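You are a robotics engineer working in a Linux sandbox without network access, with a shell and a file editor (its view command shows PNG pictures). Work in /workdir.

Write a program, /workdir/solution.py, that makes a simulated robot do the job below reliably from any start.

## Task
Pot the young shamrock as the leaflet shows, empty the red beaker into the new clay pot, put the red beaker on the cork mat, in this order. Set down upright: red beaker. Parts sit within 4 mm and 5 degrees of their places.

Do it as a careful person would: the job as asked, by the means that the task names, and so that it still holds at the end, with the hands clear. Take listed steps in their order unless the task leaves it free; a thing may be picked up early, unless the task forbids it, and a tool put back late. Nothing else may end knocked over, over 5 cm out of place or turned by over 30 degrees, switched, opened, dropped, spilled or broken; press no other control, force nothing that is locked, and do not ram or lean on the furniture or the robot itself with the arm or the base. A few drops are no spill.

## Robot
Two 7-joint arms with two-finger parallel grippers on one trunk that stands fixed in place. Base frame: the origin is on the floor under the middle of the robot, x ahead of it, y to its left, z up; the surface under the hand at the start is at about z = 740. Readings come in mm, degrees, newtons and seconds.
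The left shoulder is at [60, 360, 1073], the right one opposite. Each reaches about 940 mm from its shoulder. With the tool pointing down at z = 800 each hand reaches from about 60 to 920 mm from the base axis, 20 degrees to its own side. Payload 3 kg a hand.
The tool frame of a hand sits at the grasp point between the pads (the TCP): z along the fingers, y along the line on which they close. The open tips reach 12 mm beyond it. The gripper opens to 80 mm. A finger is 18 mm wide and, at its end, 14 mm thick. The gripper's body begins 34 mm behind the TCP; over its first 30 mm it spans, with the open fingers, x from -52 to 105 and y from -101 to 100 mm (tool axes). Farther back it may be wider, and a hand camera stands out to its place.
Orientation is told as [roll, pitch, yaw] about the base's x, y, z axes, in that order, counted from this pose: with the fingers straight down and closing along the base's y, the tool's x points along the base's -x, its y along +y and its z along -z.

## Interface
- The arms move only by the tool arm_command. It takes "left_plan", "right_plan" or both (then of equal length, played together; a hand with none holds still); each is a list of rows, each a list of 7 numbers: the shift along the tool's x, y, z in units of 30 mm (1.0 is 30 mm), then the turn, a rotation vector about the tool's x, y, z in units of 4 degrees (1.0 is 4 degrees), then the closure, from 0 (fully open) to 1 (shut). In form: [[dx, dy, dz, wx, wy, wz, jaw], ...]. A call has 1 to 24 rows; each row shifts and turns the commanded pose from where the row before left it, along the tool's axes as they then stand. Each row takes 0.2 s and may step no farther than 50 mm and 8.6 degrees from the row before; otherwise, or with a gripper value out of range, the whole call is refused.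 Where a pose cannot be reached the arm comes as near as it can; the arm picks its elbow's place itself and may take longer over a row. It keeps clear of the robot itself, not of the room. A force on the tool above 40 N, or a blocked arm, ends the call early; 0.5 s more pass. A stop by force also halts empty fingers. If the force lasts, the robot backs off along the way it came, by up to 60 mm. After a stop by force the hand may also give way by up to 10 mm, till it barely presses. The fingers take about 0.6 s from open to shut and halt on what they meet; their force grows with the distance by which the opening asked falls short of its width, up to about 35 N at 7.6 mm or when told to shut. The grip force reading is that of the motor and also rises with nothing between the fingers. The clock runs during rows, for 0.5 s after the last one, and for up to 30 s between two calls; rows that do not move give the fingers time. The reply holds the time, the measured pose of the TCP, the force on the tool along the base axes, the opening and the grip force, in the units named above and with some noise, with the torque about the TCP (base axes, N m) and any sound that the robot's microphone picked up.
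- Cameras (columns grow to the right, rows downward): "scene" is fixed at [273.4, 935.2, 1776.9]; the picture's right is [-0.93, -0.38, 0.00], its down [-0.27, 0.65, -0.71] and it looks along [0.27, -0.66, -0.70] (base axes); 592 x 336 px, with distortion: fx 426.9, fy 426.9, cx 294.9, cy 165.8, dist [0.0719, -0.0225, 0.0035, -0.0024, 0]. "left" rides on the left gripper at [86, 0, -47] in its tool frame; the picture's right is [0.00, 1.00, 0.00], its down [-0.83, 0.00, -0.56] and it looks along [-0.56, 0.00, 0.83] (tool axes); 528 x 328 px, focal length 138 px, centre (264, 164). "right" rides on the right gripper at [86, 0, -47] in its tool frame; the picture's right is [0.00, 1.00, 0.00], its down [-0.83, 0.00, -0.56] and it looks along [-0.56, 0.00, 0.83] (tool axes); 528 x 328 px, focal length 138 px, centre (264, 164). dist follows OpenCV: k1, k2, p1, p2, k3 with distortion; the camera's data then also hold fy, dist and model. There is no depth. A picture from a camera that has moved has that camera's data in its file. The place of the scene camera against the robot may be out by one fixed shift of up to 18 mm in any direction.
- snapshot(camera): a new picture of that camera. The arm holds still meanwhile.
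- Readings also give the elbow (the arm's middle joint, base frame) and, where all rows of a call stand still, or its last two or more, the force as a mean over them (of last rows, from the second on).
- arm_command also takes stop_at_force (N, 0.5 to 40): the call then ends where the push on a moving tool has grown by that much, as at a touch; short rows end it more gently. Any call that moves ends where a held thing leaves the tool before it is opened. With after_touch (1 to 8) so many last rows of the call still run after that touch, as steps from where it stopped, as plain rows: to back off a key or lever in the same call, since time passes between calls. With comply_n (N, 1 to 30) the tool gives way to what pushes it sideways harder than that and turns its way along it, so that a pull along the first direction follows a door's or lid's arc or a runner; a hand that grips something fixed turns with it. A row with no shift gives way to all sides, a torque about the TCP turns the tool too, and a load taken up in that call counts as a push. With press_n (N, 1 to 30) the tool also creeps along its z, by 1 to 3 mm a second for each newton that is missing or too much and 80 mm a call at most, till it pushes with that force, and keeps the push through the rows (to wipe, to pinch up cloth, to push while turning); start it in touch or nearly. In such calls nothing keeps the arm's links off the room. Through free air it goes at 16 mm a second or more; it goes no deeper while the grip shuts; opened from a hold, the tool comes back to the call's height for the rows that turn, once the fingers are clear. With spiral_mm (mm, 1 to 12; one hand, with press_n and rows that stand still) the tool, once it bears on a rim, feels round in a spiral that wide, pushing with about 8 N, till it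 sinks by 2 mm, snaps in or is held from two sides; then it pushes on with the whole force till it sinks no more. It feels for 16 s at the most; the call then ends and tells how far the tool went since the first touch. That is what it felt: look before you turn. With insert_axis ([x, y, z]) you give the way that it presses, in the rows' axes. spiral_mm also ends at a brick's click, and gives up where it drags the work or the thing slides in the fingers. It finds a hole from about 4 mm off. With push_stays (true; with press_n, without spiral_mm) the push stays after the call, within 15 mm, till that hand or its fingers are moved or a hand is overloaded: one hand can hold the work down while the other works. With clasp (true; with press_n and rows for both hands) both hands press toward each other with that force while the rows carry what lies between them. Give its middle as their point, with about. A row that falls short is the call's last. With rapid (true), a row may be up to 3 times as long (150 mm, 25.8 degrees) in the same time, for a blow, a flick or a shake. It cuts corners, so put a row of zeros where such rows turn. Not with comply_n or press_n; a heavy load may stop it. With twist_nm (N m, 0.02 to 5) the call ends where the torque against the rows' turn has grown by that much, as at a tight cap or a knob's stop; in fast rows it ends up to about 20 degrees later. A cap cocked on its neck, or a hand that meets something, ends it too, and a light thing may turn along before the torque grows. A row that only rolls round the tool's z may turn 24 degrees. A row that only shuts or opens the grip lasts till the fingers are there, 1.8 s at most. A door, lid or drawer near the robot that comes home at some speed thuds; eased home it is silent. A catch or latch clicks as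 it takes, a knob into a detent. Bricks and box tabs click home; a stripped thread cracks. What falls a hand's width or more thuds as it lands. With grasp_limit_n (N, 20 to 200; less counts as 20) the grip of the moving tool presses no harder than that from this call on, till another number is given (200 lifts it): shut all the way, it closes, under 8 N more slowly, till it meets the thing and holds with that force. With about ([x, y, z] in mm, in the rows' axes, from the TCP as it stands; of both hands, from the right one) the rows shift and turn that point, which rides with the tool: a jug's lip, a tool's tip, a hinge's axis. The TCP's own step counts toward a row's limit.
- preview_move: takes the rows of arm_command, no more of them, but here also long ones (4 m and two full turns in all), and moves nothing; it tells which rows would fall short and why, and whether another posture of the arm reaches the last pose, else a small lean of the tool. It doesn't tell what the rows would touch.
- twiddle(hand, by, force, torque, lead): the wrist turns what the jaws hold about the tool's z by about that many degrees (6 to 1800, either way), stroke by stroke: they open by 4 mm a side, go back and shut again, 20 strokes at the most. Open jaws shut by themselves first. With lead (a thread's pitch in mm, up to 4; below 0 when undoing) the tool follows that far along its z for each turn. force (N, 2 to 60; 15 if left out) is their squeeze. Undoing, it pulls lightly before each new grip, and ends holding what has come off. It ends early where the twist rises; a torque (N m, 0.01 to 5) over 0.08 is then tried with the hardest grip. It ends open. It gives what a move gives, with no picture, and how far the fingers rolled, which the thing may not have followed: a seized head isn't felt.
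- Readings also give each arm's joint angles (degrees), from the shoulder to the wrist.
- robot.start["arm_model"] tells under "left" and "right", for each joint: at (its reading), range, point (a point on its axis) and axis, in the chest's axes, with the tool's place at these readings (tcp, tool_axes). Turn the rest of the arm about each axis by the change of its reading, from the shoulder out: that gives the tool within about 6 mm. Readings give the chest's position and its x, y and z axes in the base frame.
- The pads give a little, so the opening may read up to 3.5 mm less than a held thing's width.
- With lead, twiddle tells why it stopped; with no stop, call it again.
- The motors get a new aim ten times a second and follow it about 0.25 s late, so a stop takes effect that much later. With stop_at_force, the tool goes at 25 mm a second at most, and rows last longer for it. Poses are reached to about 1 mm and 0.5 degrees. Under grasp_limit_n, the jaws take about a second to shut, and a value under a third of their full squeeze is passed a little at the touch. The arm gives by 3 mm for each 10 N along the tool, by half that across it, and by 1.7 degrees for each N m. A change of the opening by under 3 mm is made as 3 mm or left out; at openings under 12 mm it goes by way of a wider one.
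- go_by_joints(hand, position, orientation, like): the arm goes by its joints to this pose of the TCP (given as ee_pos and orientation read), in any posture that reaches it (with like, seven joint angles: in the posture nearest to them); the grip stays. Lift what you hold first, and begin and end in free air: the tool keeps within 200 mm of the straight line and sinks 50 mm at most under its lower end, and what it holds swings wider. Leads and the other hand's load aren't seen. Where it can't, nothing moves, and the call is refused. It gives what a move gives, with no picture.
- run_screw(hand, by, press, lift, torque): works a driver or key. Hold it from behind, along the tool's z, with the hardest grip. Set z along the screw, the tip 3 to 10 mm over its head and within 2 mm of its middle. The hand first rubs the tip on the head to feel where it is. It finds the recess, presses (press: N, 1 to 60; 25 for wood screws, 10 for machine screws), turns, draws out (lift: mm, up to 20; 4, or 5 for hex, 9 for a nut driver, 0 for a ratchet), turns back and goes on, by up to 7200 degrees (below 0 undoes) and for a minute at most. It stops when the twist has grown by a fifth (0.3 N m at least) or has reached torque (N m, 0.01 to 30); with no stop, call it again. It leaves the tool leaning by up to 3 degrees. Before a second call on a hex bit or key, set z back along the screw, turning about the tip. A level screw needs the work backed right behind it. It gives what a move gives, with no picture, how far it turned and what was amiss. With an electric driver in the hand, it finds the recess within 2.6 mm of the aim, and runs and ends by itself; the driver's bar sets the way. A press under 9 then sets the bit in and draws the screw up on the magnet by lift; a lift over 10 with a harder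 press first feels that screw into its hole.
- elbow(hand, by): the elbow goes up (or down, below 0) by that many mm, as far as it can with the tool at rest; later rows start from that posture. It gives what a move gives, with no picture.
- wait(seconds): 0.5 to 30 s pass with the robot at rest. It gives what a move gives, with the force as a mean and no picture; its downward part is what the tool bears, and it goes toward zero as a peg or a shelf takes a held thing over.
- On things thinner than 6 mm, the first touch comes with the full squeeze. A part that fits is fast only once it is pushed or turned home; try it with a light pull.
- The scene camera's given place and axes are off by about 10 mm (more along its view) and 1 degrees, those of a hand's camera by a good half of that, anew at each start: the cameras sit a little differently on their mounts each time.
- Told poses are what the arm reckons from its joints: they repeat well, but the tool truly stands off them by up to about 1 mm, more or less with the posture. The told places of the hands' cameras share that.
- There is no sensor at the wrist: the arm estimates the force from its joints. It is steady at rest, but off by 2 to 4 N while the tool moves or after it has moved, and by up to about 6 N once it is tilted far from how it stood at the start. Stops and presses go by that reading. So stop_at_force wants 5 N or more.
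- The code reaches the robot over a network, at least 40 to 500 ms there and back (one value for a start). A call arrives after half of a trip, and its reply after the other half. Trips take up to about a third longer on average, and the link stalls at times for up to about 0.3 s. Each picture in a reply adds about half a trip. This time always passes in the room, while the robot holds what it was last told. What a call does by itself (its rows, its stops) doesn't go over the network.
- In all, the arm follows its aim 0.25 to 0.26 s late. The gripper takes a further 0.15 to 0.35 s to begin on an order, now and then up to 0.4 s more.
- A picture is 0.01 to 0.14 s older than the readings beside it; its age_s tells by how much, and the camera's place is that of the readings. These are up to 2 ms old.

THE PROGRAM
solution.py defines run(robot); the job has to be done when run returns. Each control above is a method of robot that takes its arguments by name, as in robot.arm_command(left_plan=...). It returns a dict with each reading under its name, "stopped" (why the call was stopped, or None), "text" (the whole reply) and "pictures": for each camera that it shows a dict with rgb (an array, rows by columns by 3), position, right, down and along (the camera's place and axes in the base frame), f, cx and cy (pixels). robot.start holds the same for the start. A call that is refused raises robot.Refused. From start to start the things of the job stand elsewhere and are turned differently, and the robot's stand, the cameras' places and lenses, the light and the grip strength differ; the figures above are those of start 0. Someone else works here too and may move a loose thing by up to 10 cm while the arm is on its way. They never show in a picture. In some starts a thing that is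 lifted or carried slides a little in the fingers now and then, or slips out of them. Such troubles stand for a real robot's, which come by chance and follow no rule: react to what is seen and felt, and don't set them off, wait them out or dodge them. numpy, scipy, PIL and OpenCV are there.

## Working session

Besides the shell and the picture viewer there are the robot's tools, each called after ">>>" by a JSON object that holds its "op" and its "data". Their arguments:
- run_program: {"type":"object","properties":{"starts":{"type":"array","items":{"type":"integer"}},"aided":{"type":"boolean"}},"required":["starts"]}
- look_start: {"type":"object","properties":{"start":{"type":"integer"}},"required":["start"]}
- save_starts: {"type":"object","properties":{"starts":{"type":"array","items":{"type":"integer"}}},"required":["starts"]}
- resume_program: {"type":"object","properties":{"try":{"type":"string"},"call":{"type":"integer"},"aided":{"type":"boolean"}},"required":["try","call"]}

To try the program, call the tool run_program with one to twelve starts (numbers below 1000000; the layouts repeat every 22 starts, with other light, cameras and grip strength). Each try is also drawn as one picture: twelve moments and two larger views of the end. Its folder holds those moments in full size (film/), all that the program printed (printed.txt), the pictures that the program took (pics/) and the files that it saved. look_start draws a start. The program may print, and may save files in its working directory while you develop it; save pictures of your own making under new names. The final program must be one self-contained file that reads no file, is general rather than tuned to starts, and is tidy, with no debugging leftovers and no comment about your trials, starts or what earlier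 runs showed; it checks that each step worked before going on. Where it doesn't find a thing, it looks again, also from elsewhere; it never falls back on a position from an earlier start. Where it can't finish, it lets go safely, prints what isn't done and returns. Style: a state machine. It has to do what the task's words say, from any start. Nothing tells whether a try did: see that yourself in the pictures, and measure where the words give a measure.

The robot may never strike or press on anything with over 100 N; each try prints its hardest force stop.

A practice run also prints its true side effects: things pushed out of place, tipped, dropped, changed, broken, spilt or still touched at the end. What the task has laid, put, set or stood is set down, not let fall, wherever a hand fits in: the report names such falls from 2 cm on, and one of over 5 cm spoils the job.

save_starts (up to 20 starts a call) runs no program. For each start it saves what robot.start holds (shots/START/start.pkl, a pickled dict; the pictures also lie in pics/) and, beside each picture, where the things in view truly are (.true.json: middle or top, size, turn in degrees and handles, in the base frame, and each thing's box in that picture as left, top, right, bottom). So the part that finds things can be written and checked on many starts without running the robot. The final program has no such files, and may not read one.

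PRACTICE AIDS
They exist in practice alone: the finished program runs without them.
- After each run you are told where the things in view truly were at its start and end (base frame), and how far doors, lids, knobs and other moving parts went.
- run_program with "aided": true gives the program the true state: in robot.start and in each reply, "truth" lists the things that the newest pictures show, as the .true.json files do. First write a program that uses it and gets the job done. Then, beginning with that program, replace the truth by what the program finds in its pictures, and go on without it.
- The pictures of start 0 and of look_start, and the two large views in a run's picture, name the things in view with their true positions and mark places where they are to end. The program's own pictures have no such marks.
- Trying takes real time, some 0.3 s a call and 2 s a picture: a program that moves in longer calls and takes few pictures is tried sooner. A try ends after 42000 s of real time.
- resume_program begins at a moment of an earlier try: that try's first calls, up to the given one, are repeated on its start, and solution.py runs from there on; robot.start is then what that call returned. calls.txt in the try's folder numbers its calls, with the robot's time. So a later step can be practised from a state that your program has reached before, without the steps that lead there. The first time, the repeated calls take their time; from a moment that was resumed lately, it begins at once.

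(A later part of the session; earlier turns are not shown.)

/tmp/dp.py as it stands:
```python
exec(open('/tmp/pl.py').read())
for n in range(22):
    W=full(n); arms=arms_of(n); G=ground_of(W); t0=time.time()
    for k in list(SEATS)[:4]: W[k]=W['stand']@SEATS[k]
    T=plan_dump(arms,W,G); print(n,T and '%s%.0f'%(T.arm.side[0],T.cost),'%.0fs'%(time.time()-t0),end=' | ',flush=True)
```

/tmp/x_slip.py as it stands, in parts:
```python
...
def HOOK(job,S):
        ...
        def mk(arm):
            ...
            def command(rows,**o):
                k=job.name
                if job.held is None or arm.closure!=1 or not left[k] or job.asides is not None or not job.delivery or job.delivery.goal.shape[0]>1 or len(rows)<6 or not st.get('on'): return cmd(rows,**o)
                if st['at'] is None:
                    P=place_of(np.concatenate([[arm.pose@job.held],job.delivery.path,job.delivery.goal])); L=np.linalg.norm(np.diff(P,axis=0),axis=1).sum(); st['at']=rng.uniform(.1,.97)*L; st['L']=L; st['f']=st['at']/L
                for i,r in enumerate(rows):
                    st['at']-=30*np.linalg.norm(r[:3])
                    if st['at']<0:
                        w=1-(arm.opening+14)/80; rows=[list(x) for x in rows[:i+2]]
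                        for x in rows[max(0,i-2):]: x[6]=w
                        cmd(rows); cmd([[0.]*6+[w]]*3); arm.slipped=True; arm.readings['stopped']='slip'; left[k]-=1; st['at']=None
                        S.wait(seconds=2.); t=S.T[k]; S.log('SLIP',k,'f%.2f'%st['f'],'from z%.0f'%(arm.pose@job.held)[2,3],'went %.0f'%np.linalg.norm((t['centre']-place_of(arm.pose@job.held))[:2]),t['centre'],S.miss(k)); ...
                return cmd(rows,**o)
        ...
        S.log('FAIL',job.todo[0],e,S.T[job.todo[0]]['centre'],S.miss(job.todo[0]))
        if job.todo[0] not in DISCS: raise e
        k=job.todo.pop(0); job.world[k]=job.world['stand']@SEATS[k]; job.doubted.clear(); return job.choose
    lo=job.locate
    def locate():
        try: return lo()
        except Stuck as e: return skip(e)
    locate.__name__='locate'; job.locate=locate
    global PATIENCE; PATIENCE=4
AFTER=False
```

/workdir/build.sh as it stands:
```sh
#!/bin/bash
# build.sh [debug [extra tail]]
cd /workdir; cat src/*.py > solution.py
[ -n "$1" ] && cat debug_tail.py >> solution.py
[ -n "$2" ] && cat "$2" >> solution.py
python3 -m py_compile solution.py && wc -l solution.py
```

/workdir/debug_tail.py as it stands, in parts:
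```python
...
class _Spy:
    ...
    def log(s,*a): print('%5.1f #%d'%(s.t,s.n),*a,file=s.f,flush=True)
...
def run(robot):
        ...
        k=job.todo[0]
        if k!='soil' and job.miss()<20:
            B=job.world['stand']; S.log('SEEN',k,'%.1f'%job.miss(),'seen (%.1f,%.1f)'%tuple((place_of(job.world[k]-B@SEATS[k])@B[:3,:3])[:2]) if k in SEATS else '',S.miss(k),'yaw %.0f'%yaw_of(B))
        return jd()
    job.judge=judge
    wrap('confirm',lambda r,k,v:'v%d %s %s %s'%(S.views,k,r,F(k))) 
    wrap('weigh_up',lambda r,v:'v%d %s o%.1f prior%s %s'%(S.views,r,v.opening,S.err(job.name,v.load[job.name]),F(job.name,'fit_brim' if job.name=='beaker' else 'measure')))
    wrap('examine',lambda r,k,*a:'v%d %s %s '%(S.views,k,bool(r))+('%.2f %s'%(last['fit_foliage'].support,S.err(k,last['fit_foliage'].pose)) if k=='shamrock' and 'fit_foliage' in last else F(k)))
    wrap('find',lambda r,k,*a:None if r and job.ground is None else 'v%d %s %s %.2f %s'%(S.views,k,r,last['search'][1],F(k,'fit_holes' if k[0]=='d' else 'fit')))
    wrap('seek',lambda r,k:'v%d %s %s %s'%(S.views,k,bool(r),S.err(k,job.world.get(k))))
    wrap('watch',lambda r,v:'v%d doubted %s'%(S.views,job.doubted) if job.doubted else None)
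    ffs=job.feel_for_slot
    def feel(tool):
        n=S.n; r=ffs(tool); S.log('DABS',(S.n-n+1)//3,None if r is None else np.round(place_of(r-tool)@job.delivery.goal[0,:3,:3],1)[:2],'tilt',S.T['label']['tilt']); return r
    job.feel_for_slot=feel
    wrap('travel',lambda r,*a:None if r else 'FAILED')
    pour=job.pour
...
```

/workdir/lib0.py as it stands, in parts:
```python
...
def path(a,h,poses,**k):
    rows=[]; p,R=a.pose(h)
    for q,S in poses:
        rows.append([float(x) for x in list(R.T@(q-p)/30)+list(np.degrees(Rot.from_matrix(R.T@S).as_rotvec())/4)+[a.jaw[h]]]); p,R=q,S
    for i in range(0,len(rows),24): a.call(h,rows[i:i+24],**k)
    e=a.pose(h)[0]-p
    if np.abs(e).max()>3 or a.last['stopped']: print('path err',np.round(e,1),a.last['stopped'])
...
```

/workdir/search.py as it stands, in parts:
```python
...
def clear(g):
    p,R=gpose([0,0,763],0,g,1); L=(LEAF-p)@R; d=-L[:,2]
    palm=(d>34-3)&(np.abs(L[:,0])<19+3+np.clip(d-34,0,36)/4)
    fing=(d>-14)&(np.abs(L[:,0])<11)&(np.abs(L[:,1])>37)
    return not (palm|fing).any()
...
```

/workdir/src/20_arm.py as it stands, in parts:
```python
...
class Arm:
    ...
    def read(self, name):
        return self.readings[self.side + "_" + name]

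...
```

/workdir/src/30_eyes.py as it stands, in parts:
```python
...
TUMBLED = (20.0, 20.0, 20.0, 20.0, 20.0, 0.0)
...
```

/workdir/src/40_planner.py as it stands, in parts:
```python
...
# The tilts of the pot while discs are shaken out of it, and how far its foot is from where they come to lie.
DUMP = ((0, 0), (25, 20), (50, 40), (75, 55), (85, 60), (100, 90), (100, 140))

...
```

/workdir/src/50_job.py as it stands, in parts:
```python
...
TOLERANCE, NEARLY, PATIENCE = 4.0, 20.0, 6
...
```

```bash
cd /workdir; grep -vE "^\s+(File|\^|r=|return|state|def |if )" runs/127_start350/log.txt | cut -c1-170 | head -24; sed -i "s/last\['search'\]\[1\]/last.get('search',(0,0))[1]/" debug_tail.py; python3 -c "
from PIL import Image
im=Image.open('runs/127_start350/film.png'); print(im.size)"; ls runs/127_start350/film | head -20
```

```text
297.0 #0 survey sauce(0.5,-1.2,-0.9) pote(0.3,-1.1,-0.8) beake(1.1,-0.6,-0.1) stane(0.1,-0.8,0.1 y-0) mate(1.4,-0.2,-0.5 y-0) shame(0.8,1.7,0.0 y0) bloce(0.6,0.2,0.5) lab
297.0 #0 choose == coir disc: pot left grip1 cost4 ASIDE [600. 280. 748.] (4s cpu)
305.7 #2 confirm v1 pot True s0.99/242 e(0.4,-0.9,-0.8) 
308.4 #4 confirm v2 pot True s0.90/240 e(1.0,-0.3,-0.8) 
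311.1 #6 confirm v3 pot True s0.86/237 e(0.7,-0.0,-0.8) 
316.8 #10 weigh_up v4 True o7.6 priore(0.4,-0.6,-1.0 t0/1) s0.94/224 e(0.5,-0.4,-0.6 t1/1) 
316.8 #10 grasp open 7.6 -> carry intool [ 0.6  0.8 -0.8] 
323.3 #11    MOVED drainage disc [717.0, 33.0, 788.0] [-120.  249.  -12.] yaw -25.0 tilt 0 arm_command tcp [26. 61. 68.] -> [-70. 294.  56.]
323.3 #11    MOVED coir disc [731.0, 44.0, 801.0] [-117.  242.  -12.] yaw -25.0 tilt 0 arm_command tcp [12. 50. 55.] -> [-84. 283.  43.]
323.3 #12 weigh_up v5 True o7.6 priore(0.6,-1.1,0.4) s0.94/224 e(-0.0,-0.8,0.3 t1/0) 
331.1 #14    MOVED drainage disc [598.0, 283.0, 776.0] [10.  8.  0.] yaw -5.0 tilt 41 arm_command tcp [51. 43. 69.] -> [ 24.  18. 104.]
331.1 #14    MOVED coir disc [615.0, 286.0, 789.0] [-9. -7. -6.] yaw 14.0 tilt 41 arm_command tcp [34. 40. 56.] -> [ 7. 15. 91.]
334.6 #15    MOVED drainage disc [608.0, 291.0, 776.0] [-31. -27.  -2.] yaw -41.0 tilt 129 arm_command tcp [ 14.  10. 104.] -> [-18. -22. 109.]
334.6 #15    MOVED coir disc [606.0, 279.0, 783.0] [-69. -48. -35.] yaw -44.0 tilt 4 arm_command tcp [16. 22. 97.] -> [-16. -10. 102.]
340.0 #16    MOVED drainage disc [577.0, 264.0, 774.0] [-14. -17. -28.] yaw -21.0 tilt 180 arm_command tcp [ 13.   5. 111.] -> [ 58.  49. 109.]
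340.0 #16    MOVED coir disc [537.0, 231.0, 748.0] [-22. -20.  -1.] yaw 1.0 tilt 0 arm_command tcp [ 53.  38. 137.] -> [ 98.  82. 135.]
340.0 #16 dump DUMPED -> carry [([563.0, 247.0, 746.0], 180), ([515.0, 211.0, 747.0], 0), array([600., 280., 748.])] 
350.3 #19 weigh_up v6 True o7.6 priore(-0.3,0.0,-0.9 t0/1) s0.96/224 e(-0.7,-0.0,-1.0 t0/1) 
350.3 #19 confirm v6 stand True s0.96/170 e(-1.6,1.4,0.1 y-0) 
350.3 #19 confirm v6 saucer True s1.00/120 e(-0.1,-0.2,-0.9) 
361.2 #23 REL pot g1 o7.2 t0 0.7 -0.1 0.8 > 0.7 -0.1 0.8
361.2 #23 set_down -> check goal z752 TRUEMISS (1.0,0.4) z752 tilt0 
364.2 #25 watch v7 doubted {'drainage disc', 'coir disc'} 
364.2 #25 confirm v7 stand True s1.00/165 e(-0.5,-1.2,0.1 y-0) 
(1280, 1000)
00_0s.png
01_23s.png
02_44s.png
03_91s.png
04_110s.png
05_135s.png
06_162s.png
07_192s.png
08_234s.png
09_274s.png
10_323s.png
11_375s.png
```

```bash
cd /workdir; python3 - <<'EOF'
import sys; sys.path.insert(0,'/workdir'); from ed import *
sub('src/40_planner.py','((0, 0), (25, 20), (50, 40), (75, 55), (85, 60), (100, 90), (100, 140))','((0, 0), (25, 50), (50, 90), (75, 120), (85, 130), (100, 160), (100, 210))')
s=open('/tmp/x_slip.py').read()
s=s.replace("TIMES=1","TIMES=4").replace("left[k]-=1;","left[k]-=1; job.tries.clear(); job.alarms.clear();").replace("    global PATIENCE; PATIENCE=4\n","").replace("rng.uniform(.1,.97)","rng.uniform(.3,.95)")
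open('/tmp/x_slip.py','w').write(s)
EOF
./build.sh; python3 /tmp/dp.py; ./build.sh debug /tmp/x_slip.py
```

```text
1795 solution.py
0 l5 6s | 1 l5 8s | 2 l4 6s | 3 l4 6s | 4 l4 6s | 5 None 0s | 6 r4 7s | 7 l4 6s | 8 l4 4s | 9 l3 3s | 10 l6 6s | 11 l5 6s | 12 l4 6s | 13 r6 1s | 14 l4 6s | 15 r6 7s | 16 l6 6s | 17 l4 5s | 18 r7 1s | 19 l4 6s | 20 l4 6s | 21 l4 6s | 1956 solution.py
```

>>> {"op": "run_program", "data": {"starts": [356,360,362,367], "aided": true}}

```text
start 356: the program ran to its end; ended at 1995 s after 1122 calls; force stops 0; side effects: none; picture: runs/128_start356/film.png
truly, at the start (base frame, mm): wooden pot stand middle [677.0, 42.0, 750.0], turned -63.0 degrees; yellow name label middle [623.0, -138.0, 769.0], turned -99.0 degrees; glazed saucer middle [651.0, 270.0, 753.0], turned -168.0 degrees; new clay pot middle [854.0, 396.0, 783.0], turned 87.0 degrees; drainage disc middle [583.0, 439.0, 746.0], turned -116.0 degrees; coir disc middle [717.0, 411.0, 747.0], turned 50.0 degrees; young shamrock middle [745.0, -314.0, 763.0], turned 125.0 degrees; red beaker middle [787.0, -162.0, 810.0], turned 85.0 degrees; cork mat top [589.0, -290.0, 745.0], turned -87.0 degrees; first young leaf tuft middle [722.0, -296.0, 830.0], turned to 0.0 degrees (shut -45.0, open 60.0); second young leaf tuft middle [723.0, -330.0, 834.0], turned to 0.0 degrees (shut -45.0, open 60.0); fifth young leaf tuft middle [754.0, -288.0, 834.0], turned to 0.0 degrees (shut -45.0, open 60.0); third young leaf tuft middle [754.0, -338.0, 838.0], turned to 0.0 degrees (shut -45.0, open 60.0); fourth young leaf tuft middle [772.0, -314.0, 836.0], turned to 0.0 degrees (shut -45.0, open 60.0); little label block middle [623.0, -138.0, 750.0],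 turned -99.0 degrees; cork mat middle [589.0, -290.0, 743.0], turned -87.0 degrees
truly, at the end (base frame, mm): wooden pot stand middle [677.0, 42.0, 750.0], turned -63.0 degrees; yellow name label middle [623.0, -138.0, 769.0], turned -99.0 degrees; glazed saucer middle [693.0, 48.0, 759.0], turned 170.0 degrees; new clay pot middle [692.0, 49.0, 795.0], turned 138.0 degrees; coir disc middle [686.0, 46.0, 777.0], turned -132.0 degrees; young shamrock middle [689.0, 48.0, 807.0], turned 157.0 degrees; red beaker middle [787.0, -162.0, 810.0], turned 85.0 degrees; cork mat top [589.0, -290.0, 745.0], turned -87.0 degrees
truly, parts that move: first young leaf tuft turns from -45 (shut) to 60 (open) degrees: 0 at the start, -4.8 to 0 on the way, -0.6 at the end; second young leaf tuft turns from -45 (shut) to 60 (open) degrees: 0 at the start, -22.8 to 0 on the way, -0.6 at the end; fifth young leaf tuft turns from -45 (shut) to 60 (open) degrees: 0 at the start, -31.3 to 4.1 on the way, -0.5 at the end; third young leaf tuft turns from -45 (shut) to 60 (open) degrees: 0 at the start, -9 to 0.3 on the way, 0 at the end; fourth young leaf tuft turns from -45 (shut) to 60 (open) degrees: 0 at the start, -4.3 to 0.7 on the way, -0.2 at the end

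start 360: the program ran to its end; ended at 344 s after 207 calls; force stops 0; side effects: none; picture: runs/128_start360/film.png
truly, at the start (base frame, mm): wooden pot stand middle [644.0, -73.0, 750.0], turned -92.0 degrees; yellow name label middle [609.0, -264.0, 769.0], turned -98.0 degrees; glazed saucer middle [855.0, 299.0, 753.0], turned -51.0 degrees; new clay pot middle [633.0, 181.0, 783.0], turned 176.0 degrees; drainage disc middle [805.0, 76.0, 746.0], turned 131.0 degrees; coir disc middle [857.0, -25.0, 747.0], turned -115.0 degrees; young shamrock middle [901.0, -130.0, 763.0], turned -116.0 degrees; red beaker middle [705.0, -257.0, 810.0], turned -72.0 degrees; cork mat top [732.0, -480.0, 745.0], turned -73.0 degrees; little label block middle [609.0, -264.0, 750.0], turned -98.0 degrees; cork mat middle [732.0, -480.0, 743.0], turned -73.0 degrees
truly, at the end (base frame, mm): wooden pot stand middle [644.0, -74.0, 750.0], turned -92.0 degrees; yellow name label middle [609.0, -264.0, 769.0], turned -98.0 degrees; glazed saucer middle [732.0, 86.0, 760.0], turned -85.0 degrees; new clay pot middle [633.0, 181.0, 783.0], turned 176.0 degrees; drainage disc middle [805.0, 77.0, 746.0], turned 131.0 degrees; coir disc middle [857.0, -25.0, 747.0], turned -115.0 degrees; young shamrock middle [901.0, -130.0, 763.0], turned -116.0 degrees; red beaker middle [705.0, -257.0, 810.0], turned -72.0 degrees; cork mat top [732.0, -480.0, 745.0], turned -73.0 degrees
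truly, parts that move: fourth young leaf tuft turns from -45 (shut) to 60 (open) degrees: 0 at the start, 0 to 0 on the way, 0 at the end; fifth young leaf tuft turns from -45 (shut) to 60 (open) degrees: 0 at the start, 0 to 0 on the way, 0 at the end; third young leaf tuft turns from -45 (shut) to 60 (open) degrees: 0 at the start, 0 to 0 on the way, 0 at the end; first young leaf tuft turns from -45 (shut) to 60 (open) degrees: 0 at the start, 0 to 0 on the way, 0 at the end; second young leaf tuft turns from -45 (shut) to 60 (open) degrees: 0 at the start, 0 to 0 on the way, 0 at the end
Stopped: too many tries at the saucer
saucer: not done
pot: not done
drainage disc: not done
coir disc: not done
shamrock: not done
label: not done
soil: not done
beaker: not done

start 362: the program ran to its end; ended at 1154 s after 616 calls; force stops 0; side effects: none; picture: runs/128_start362/film.png
truly, at the start (base frame, mm): wooden pot stand middle [811.0, -81.0, 750.0], turned -161.0 degrees; yellow name label middle [648.0, -86.0, 769.0], turned -95.0 degrees; glazed saucer middle [614.0, 257.0, 753.0], turned -95.0 degrees; new clay pot middle [815.0, 276.0, 783.0], turned 168.0 degrees; drainage disc middle [599.0, 392.0, 746.0], turned 75.0 degrees; coir disc middle [842.0, 442.0, 747.0], turned 24.0 degrees; young shamrock middle [781.0, -320.0, 763.0], turned 138.0 degrees; red beaker middle [557.0, -79.0, 810.0], turned -76.0 degrees; cork mat top [616.0, -222.0, 745.0], turned -95.0 degrees
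truly, at the end (base frame, mm): wooden pot stand middle [812.0, -81.0, 750.0], turned -161.0 degrees; yellow name label middle [648.0, -86.0, 769.0], turned -95.0 degrees; glazed saucer middle [816.0, -94.0, 759.0], turned -157.0 degrees; new clay pot middle [817.0, -94.0, 795.0], turned 172.0 degrees; drainage disc middle [714.0, 6.0, 761.0], turned 29.0 degrees; coir disc middle [921.0, 72.0, 747.0], turned -127.0 degrees; young shamrock middle [814.0, -93.0, 782.0], turned 150.0 degrees; red beaker middle [620.0, 399.0, 810.0], turned -32.0 degrees; cork mat top [616.0, -222.0, 745.0], turned -95.0 degrees
truly, parts that move: fifth young leaf tuft turns from -45 (shut) to 60 (open) degrees: 0 at the start, -29.6 to 0 on the way, -0.3 at the end; first young leaf tuft turns from -45 (shut) to 60 (open) degrees: 0 at the start, -6.3 to 0 on the way, -0.7 at the end; fourth young leaf tuft turns from -45 (shut) to 60 (open) degrees: 0 at the start, 0 to 0.3 on the way, 0.3 at the end; second young leaf tuft turns from -45 (shut) to 60 (open) degrees: 0 at the start, -17.7 to 0 on the way, -0.3 at the end; third young leaf tuft turns from -45 (shut) to 60 (open) degrees: 0 at the start, 0 to 0.4 on the way, 0.4 at the end
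Stopped: cannot find the shamrock
shamrock: not done
label: not done
soil: not done
beaker: not done

start 367: the program ran to its end; ended at 382 s after 202 calls; force stops 0; side effects: none; picture: runs/128_start367/film.png
truly, at the start (base frame, mm): wooden pot stand middle [812.0, -82.0, 750.0], turned -110.0 degrees; yellow name label middle [609.0, -144.0, 769.0], turned -70.0 degrees; glazed saucer middle [604.0, 166.0, 753.0], turned 111.0 degrees; new clay pot middle [829.0, 148.0, 783.0], turned -73.0 degrees; drainage disc middle [755.0, 321.0, 746.0], turned 152.0 degrees; coir disc middle [630.0, 384.0, 747.0], turned 109.0 degrees; young shamrock middle [803.0, -316.0, 763.0], turned 89.0 degrees; red beaker middle [762.0, -401.0, 810.0], turned 75.0 degrees; cork mat top [651.0, -374.0, 745.0], turned -86.0 degrees; second young leaf tuft middle [775.0, -316.0, 834.0], turned to 0.0 degrees (shut -45.0, open 60.0); third young leaf tuft middle [795.0, -341.0, 838.0], turned to 0.0 degrees (shut -45.0, open 60.0); first young leaf tuft middle [795.0, -288.0, 830.0], turned to 0.0 degrees (shut -45.0, open 60.0); fourth young leaf tuft middle [824.0, -333.0, 836.0], turned to 0.0 degrees (shut -45.0, open 60.0); fifth young leaf tuft middle [826.0, -301.0, 834.0], turned to 0.0 degrees (shut -45.0, open 60.0)
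truly, at the end (base frame, mm): wooden pot stand middle [787.0, -97.0, 750.0], turned -110.0 degrees; yellow name label middle [609.0, -144.0, 769.0], turned -70.0 degrees; glazed saucer middle [801.0, -101.0, 759.0], turned 99.0 degrees; new clay pot middle [838.0, 52.0, 798.0], turned -46.0 degrees; drainage disc middle [755.0, 321.0, 746.0], turned 152.0 degrees; coir disc middle [630.0, 384.0, 747.0], turned 109.0 degrees; young shamrock middle [580.0, 171.0, 763.0], turned 170.0 degrees; red beaker middle [762.0, -401.0, 810.0], turned 75.0 degrees; cork mat top [651.0, -374.0, 745.0], turned -86.0 degrees; fifth young leaf tuft middle [569.0, 196.0, 834.0], turned to -0.2 degrees (shut -45.0, open 60.0); fourth young leaf tuft middle [600.0, 190.0, 835.0], turned to 0.3 degrees (shut -45.0, open 60.0); first young leaf tuft middle [551.0, 168.0, 830.0], turned to -0.7 degrees (shut -45.0, open 60.0); cork mat middle [651.0, -374.0, 743.0], turned -86.0 degrees
truly, parts that move: second young leaf tuft turns from -45 (shut) to 60 (open) degrees: 0 at the start, -22.4 to 0 on the way, -0.7 at the end; third young leaf tuft turns from -45 (shut) to 60 (open) degrees: 0 at the start, 0 to 0 on the way, 0 at the end; first young leaf tuft turns from -45 (shut) to 60 (open) degrees: 0 at the start, -4 to 0 on the way, -0.7 at the end; fourth young leaf tuft turns from -45 (shut) to 60 (open) degrees: 0 at the start, 0 to 0.7 on the way, 0.3 at the end; fifth young leaf tuft turns from -45 (shut) to 60 (open) degrees: 0 at the start, -29.7 to 0 on the way, -0.2 at the end
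Stopped: no way to handle the pot
pot: not done
drainage disc: not done
coir disc: not done
shamrock: not done
label: not done
soil: not done
beaker: not done
```

```bash
cd /workdir; cat > /tmp/sb.sh <<'EOF'
for d in /workdir/runs/$1_start*; do echo "== ${d##*/}"; grep -hE "SLIP|FAIL|left the tool|passed its|TUMBLED|DUMPED|NUDGE|PRESS|END|Error" $d/log.txt | sed -E 's/TRUEMISS //g; s/ tilt0//g; s/^ *[0-9.]+ #//; s/\.0//g; s/seek_tumbled //; s/ disc//; s/ from z[0-9]+//; s/ \[[0-9, -]+\] \(/ (/; s/STOP arm_command stopped in row//; s/way .*//; s/choose == //; s/ \(0s cpu\)//' | cut -c1-${2:-100}; done
EOF
bash /tmp/sb.sh 128
```

```text
== 128_start356
41 SLIP saucer f0.37 went 64 (-158.3,43.3) z740
76 SLIP saucer f0.74 went 23 (-31.1,8.8) z761
108 v38 TUMBLED saucer True s0.98/273 e(-0.1,-1,-0.6 t1/0) 
127 SLIP saucer f0.53 went 1 (0.6,0.5) z746
149 SLIP pot f0.55 went 77 (-94.2,129.6) z729 tilt16
183 v62 TUMBLED pot True s0.98/301 e(-0.6,-0.5,0.6 t16/16) 
196 SLIP pot f0.43 went 67 (-77.3,112) z720 tilt23
230 v80 TUMBLED pot True s0.99/294 e(0,0.1,0.3 t23/23) 
243 SLIP pot f0.48 went 99 (-116.1,66.7) z730 tilt21
275 v98 TUMBLED pot True s0.97/302 e(0.7,-1.3,-0.4 t23/21) 
317 SLIP pot f0.34 went 120 (-158.9,31.3) z690 tilt72
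351 v122 TUMBLED pot True s0.98/287 e(-0,-0.1,0.3 t72/72) 
385 SLIP drainage f0.73 went 157 (-166.1,17) z740
410 SLIP drainage f0.62 went 117 (-123.5,30.1) z740 tilt180
626 FAIL drainage too many tries at the drainage disc (-123.5,30.1) z740 tilt180
639 SLIP coir f0.75 went 351 (-309.7,186.7) z764
678 SLIP coir f0.74 went 184 (-166.1,76.5) z740
703 dump DUMPED -> carry [([661, 173, 746], 180), ([684, 232, 747], 0), array([620., 320., 748.])] 
750 v228 TUMBLED coir True s0.92/62 e(-1.7,-218.8,36.8 t61/0) 
765 SLIP drainage f0.36 went 51 (-124,27) z764 tilt180
793 SLIP drainage f0.89 went 7 (-5.2,4.6) z759 tilt180
817 dump DUMPED -> carry [([637, 360, 746], 180), ([661, 307, 746], 180), array([620., 320., 748.])]
874 dump DUMPED -> carry [([636, 333, 746], 0), ([718, 334, 746], 180), array([620., 320., 748.])] 
931 SLIP coir f0.59 went 117 (-161.4,48.3) z740
956 SLIP coir f0.65 went 223 (-224.8,69.3) z740
1009 SLIP shamrock f0.89 went 14 (6.3,-14.7) z784
1036 SLIP shamrock f0.90 went 9 (7.7,-5.3) z784
1063 SLIP shamrock f0.45 went 12 (-4,-12.8) z783
1090 SLIP shamrock f0.56 went 12 (-3.6,-14.2) z784
1122 END todo [] [] sauc (1.9,1) z746 pot (0.6,0.5) z752 drai (1.5,0.1) z759 coir (0.5,-6.2) z771 sh
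== 128_start360
41 SLIP saucer f0.57 went 70 (-163,66.4) z738 tilt6
205 FAIL saucer too many tries at the saucer (-163,66.4) z738 tilt6
207 END todo ['saucer', 'pot', 'drainage', 'coir disc', 'shamrock', 'label', 'soil', 'soil', 'beaker
== 128_start362
42 SLIP saucer f0.68 went 78 (24.8,-131.4) z729 tilt17
76 v29 TUMBLED saucer True s10/269 e(-0.8,-0.7,2.1 t19/17) 
87     8 (right hand): the held thing left the tool; the commanded pose is now the
106 SLIP saucer f0.41 went 47 (14.3,-72.7) z761
140 v53 TUMBLED saucer True s10/274 e(-0.6,-1.9,-0.5 t1/0) 
160 SLIP saucer f0.55 went 1 (0.2,-0.2) z746
179 SLIP pot f0.45 went 83 (-60.5,-185.5) z740
200 SLIP pot f0.67 went 88 (-24.3,-111.3) z743 tilt14
234 v85 TUMBLED pot True s0.97/342 e(-0.4,-0.9,-0.9 t14/14) 
247 SLIP pot f0.54 went 5 (-2.4,-4.6) z752
267 SLIP pot f0.66 went 7 (5.8,-5.3) z752
330 SLIP drainage f0.56 went 63 (63.4,-129.8) z736 tilt39
468 FAIL drainage no 
508 SLIP coir f0.31 went 68 (120.5,-243.6) z740
530 SLIP coir f0.61 went 194 (-152.9,-125.2) z740
562 FAIL coir no 
581 SLIP shamrock f0.84 went 4 (2,-4) z759
614 v201 TUMBLED shamrock False s0.97/342 e(-9.7,104.5,5 y-149 t14/0) 
614 FAIL shamrock cannot find the shamrock (2,-4) z759
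616 END todo ['shamrock', 'label', 'soil', 'soil', 'beaker'] [] sauc (0.5,-2.4) z746 pot (-0.5,-2.1)
== 128_start367
58     6 (right hand): the held thing left the tool; the commanded pose is now the
60 SLIP saucer f0.58 went 55 (-170.3,-244) z740
79 SLIP saucer f0.91 went 6 (-5,-5.1) z739 tilt12
85 saucer: PRESS
94 saucer: PRESS
121 SLIP pot f0.67 went 158 (-157.5,-19) z689 tilt72
159 v49 TUMBLED pot True s0.99/272 e(1.2,0.7,0.5 t72/72) 
200 FAIL pot no 
202 END todo ['pot', 'drainage', 'coir disc', 'shamrock', 'label', 'soil', 'soil', 'beaker'] [] sauc
```

```bash
cd /workdir; f(){ awk -v a=$2 -v b=$3 '{n=substr($2,2)+0} n>=a && n<=b' runs/$1/log.txt | sed -E 's/TRUEMISS //g; s/ tilt0//g; s/^ *[0-9.]+ #//; s/\.0//g; s/ disc//' | cut -c1-125; echo; }; f 128_start356 410 450; f 128_start356 793 876 | grep -vE "confirm|weigh_up|MOVED"; f 128_start360 41 75; f 128_start362 330 375
```

```text
410 SLIP drainage f0.62 from z869 went 117 [662, 173, 746] (-123.5,30.1) z740 tilt180
410 carry -> recover 
415 watch v140 doubted {'drainage'} 
415 confirm v140 stand True s0.96/90 e(0.6,0.4,0.1 y0) 
415 examine v140 drainage False s0.24/3600 e(1.5,-90.4,18.5 t0/180) 
419 find v142 drainage True 0.61 s0.84/78400 e(-5.5,-9.5,18.5 t0/180) 
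419 seek v142 drainage True e(-5.5,-9.5,18.5 t0/180) 
419 choose == drainage: drainage disc right grip0 cost6  (4s cpu)
426 confirm v143 drainage False s0.23/3600 e(-29.7,-8.6,18.5 t0/180) 
426 approach -> recover 
429 watch v144 doubted {'drainage'} 
429 confirm v144 stand True s10/130 e(-0.1,-0.4,0.1 y0) 
429 examine v144 drainage True s0.63/3600 e(-1.7,-1.3,18.5 t0/180) 
429 choose == drainage: drainage disc left grip0 cost6  (5s cpu)
433 confirm v145 drainage False s0.42/3600 e(-18.1,15.1,18.5 t0/180) 
433 approach -> recover 
436 watch v146 doubted {'drainage'} 
436 confirm v146 stand True s0.99/153 e(0.7,0.5,0.1 y0) 
436 examine v146 drainage True s0.65/3600 e(0.5,1.1,18.5 t0/180) 
436 choose == drainage: drainage disc left grip0 cost6  (5s cpu)
441 confirm v147 drainage True s0.43/3600 e(-11.5,29.4,18.5 t0/180) 
443 confirm v148 drainage True s0.25/3600 e(-1.9,10.8,18.5 t0/180) 
445 confirm v149 drainage True s0.23/3600 e(-8.2,-15.4,18.5 t0/180) 
447 grasp open 0 -> recover intool [ 1.4 -0.9 18.2] 

793 SLIP drainage f0.89 from z809 went 7 [693, 56, 765] (-5.2,4.6) z759 tilt180
793 set_down -> recover goal z789 (-5.2,4.6) z759 tilt180 
801 watch v241 doubted {'drainage'} 
801 examine v241 drainage True s0.82/3600 e(0.6,1.2,-0.7 t0/180) 
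801 SEEN drainage 8.2 seen (-5.8,5.1) (-5.2,4.6) z759 tilt180 yaw -63
801 choose == drainage: pot left grip1 cost4 ASIDE [620. 320. 748.] (5s cpu)
811 grasp open 7.5 -> carry intool [-0.1  0.   0.6] 
817 dump DUMPED -> carry [([637, 360, 746], 180), ([661, 307, 746], 180), array([620., 320., 748.])] 
826    STOP arm_command stopped in row 20 (left hand): the force on the tool changed by as much as was asked; the 
828 REL pot g1 o7.5 t0 0.5 -1.4 0.8 > 1.3 -0.2 0.8
828 set_down -> check goal z752 (-0.3,-1.2) z752 
830 watch v250 doubted {'drainage'} 
830 examine v250 pot True s0.95/219 e(-0,-0.5,-0.8) 
832 watch v251 doubted {'drainage'} 
832 examine v251 drainage False s0.34/3600 e(0.4,-21.3,-0.5 t0/180) 
836 find v253 drainage True 0.31 s0.91/230400 e(0,-0.6,-0.5 t0/180) 
836 seek v253 drainage True e(0,-0.6,-0.5 t0/180) 
836 SEEN pot 1.8 seen (-0.1,-1.4) (-0.3,-1.2) z752 yaw -63
836 choose == drainage: drainage disc left grip1 cost6  (3s cpu)
846 grasp open 54.5 -> carry intool [-0.2  0.1 -1.1] 
853 REL drai g1 o54.5 t171 -0.1 0.1 -0.5 > -0.1 0.1 -29.5
853 set_down -> check goal z789 (-0.8,0.1) z759 tilt180 
858 examine v259 drainage True s0.85/3600 e(1,1.2,-0.5 t0/180) 
858 SEEN drainage 1.6 seen (-1,1) (-0.8,0.1) z759 tilt180 yaw -63
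858 choose == coir: pot left grip1 cost4 ASIDE [620. 320. 748.] (5s cpu)
868 grasp open 7.5 -> carry intool [2.1 0.6 0.8] 
874 dump DUMPED -> carry [([636, 333, 746], 0), ([718, 334, 746], 180), array([620., 320., 748.])] 

41 SLIP saucer f0.57 from z836 went 70 [732, 86, 760] (-163,66.4) z738 tilt6
41 carry -> recover 
47 find v17 saucer True 0.87 s0.73/244 e(-5.6,-1.9,13.6 t0/6) 
47 seek v17 saucer True e(-5.6,-1.9,13.6 t0/6) 
47 choose == saucer: saucer left grip0 cost5  (8s cpu)
49 confirm v18 saucer True s0.56/205 e(-8.5,-0.9,13.6 t0/6) 
51 confirm v19 saucer False s0.51/199 e(-8.4,-1.6,13.6 t0/6) 
51 approach -> recover 
56 find v21 saucer True 0.84 s0.71/207 e(-6.3,0.1,13.6 t0/6) 
56 seek v21 saucer True e(-6.3,0.1,13.6 t0/6) 
56 choose == saucer: saucer left grip0 cost5  (8s cpu)
58 confirm v22 saucer True s0.58/199 e(-8.2,0.4,13.6 t0/6) 
60 confirm v23 saucer False s0.46/197 e(-8.2,-0.9,13.6 t0/6) 
60 approach -> recover 
65 find v25 saucer True 0.84 s0.66/223 e(-5.7,0.5,13.6 t0/6) 
65 seek v25 saucer True e(-5.7,0.5,13.6 t0/6) 
65 choose == saucer: saucer left grip0 cost5  (8s cpu)
67 confirm v26 saucer True s0.51/198 e(-7.8,0.7,13.6 t0/6) 
69 confirm v27 saucer True s0.47/199 e(-6.5,0.2,13.6 t0/6) 
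71 confirm v28 saucer True s0.29/197 e(-6.9,-0,13.6 t0/6) 
73 grasp open 0 -> recover intool [-5.2 -3.5 14.2] 

330 SLIP drainage f0.56 from z868 went 63 [715, 6, 762] (63.4,-129.8) z736 tilt39
330 carry -> recover 
335 watch v114 doubted {'drainage'} 
335 confirm v114 stand True s0.91/154 e(-1.3,0.1,0.1 y-0) 
335 examine v114 drainage False s0.25/3660 e(49.7,-40.9,80.9 t0/39) 
339 find v116 drainage False 0.64 s0.32/78400 e(24,-46.4,80.9 t0/39) 
339 find v116 drainage True 0.64 s0.75/230400 e(0.9,1.6,-16.5 t0/39) 
339 seek v116 drainage True e(0.9,1.6,-16.5 t0/39) 
339 choose == drainage: drainage disc right grip5 cost9  (4s cpu)
344 confirm v117 drainage False s0.50/3600 e(-28.8,1.8,-16.5 t0/39) 
344 approach -> recover 
350 watch v118 doubted {'drainage'} 
350 confirm v118 stand True s0.98/152 e(-0.8,-0.5,0.1 y-0) 
350 examine v118 drainage True s0.55/3600 e(-3.2,3.7,-16.5 t0/39) 
350 choose == drainage: drainage disc right grip5 cost8  (4s cpu)
355 confirm v119 drainage False s0.41/3600 e(-1.6,-8.5,-16.5 t0/39) 
355 approach -> recover 
361 watch v120 doubted {'drainage'} 
361 confirm v120 stand True s0.97/154 e(-0.8,-0.9,0.1 y-0) 
361 examine v120 drainage True s0.59/3600 e(15.3,3.8,-16.5 t0/39) 
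361 choose == drainage: beaker left grip0 cost4 ASIDE [580. 220. 740.] (5s cpu)
365 confirm v121 beaker True s10/139 e(-1.4,-0.3,-0.1) 
367 confirm v122 beaker True s0.97/159 e(-1.7,-0.4,-0.1) 
369 confirm v123 beaker True s0.99/182 e(-1.7,-0.4,-0.2) 
371 confirm v124 beaker True s0.99/210 e(-1.5,-0.2,-0.2) 
373 confirm v125 beaker True s0.97/250 e(-1.5,-0,-0.2) 
375 confirm v126 beaker True s0.97/250 e(-1.5,0.2,-0.2) 
```

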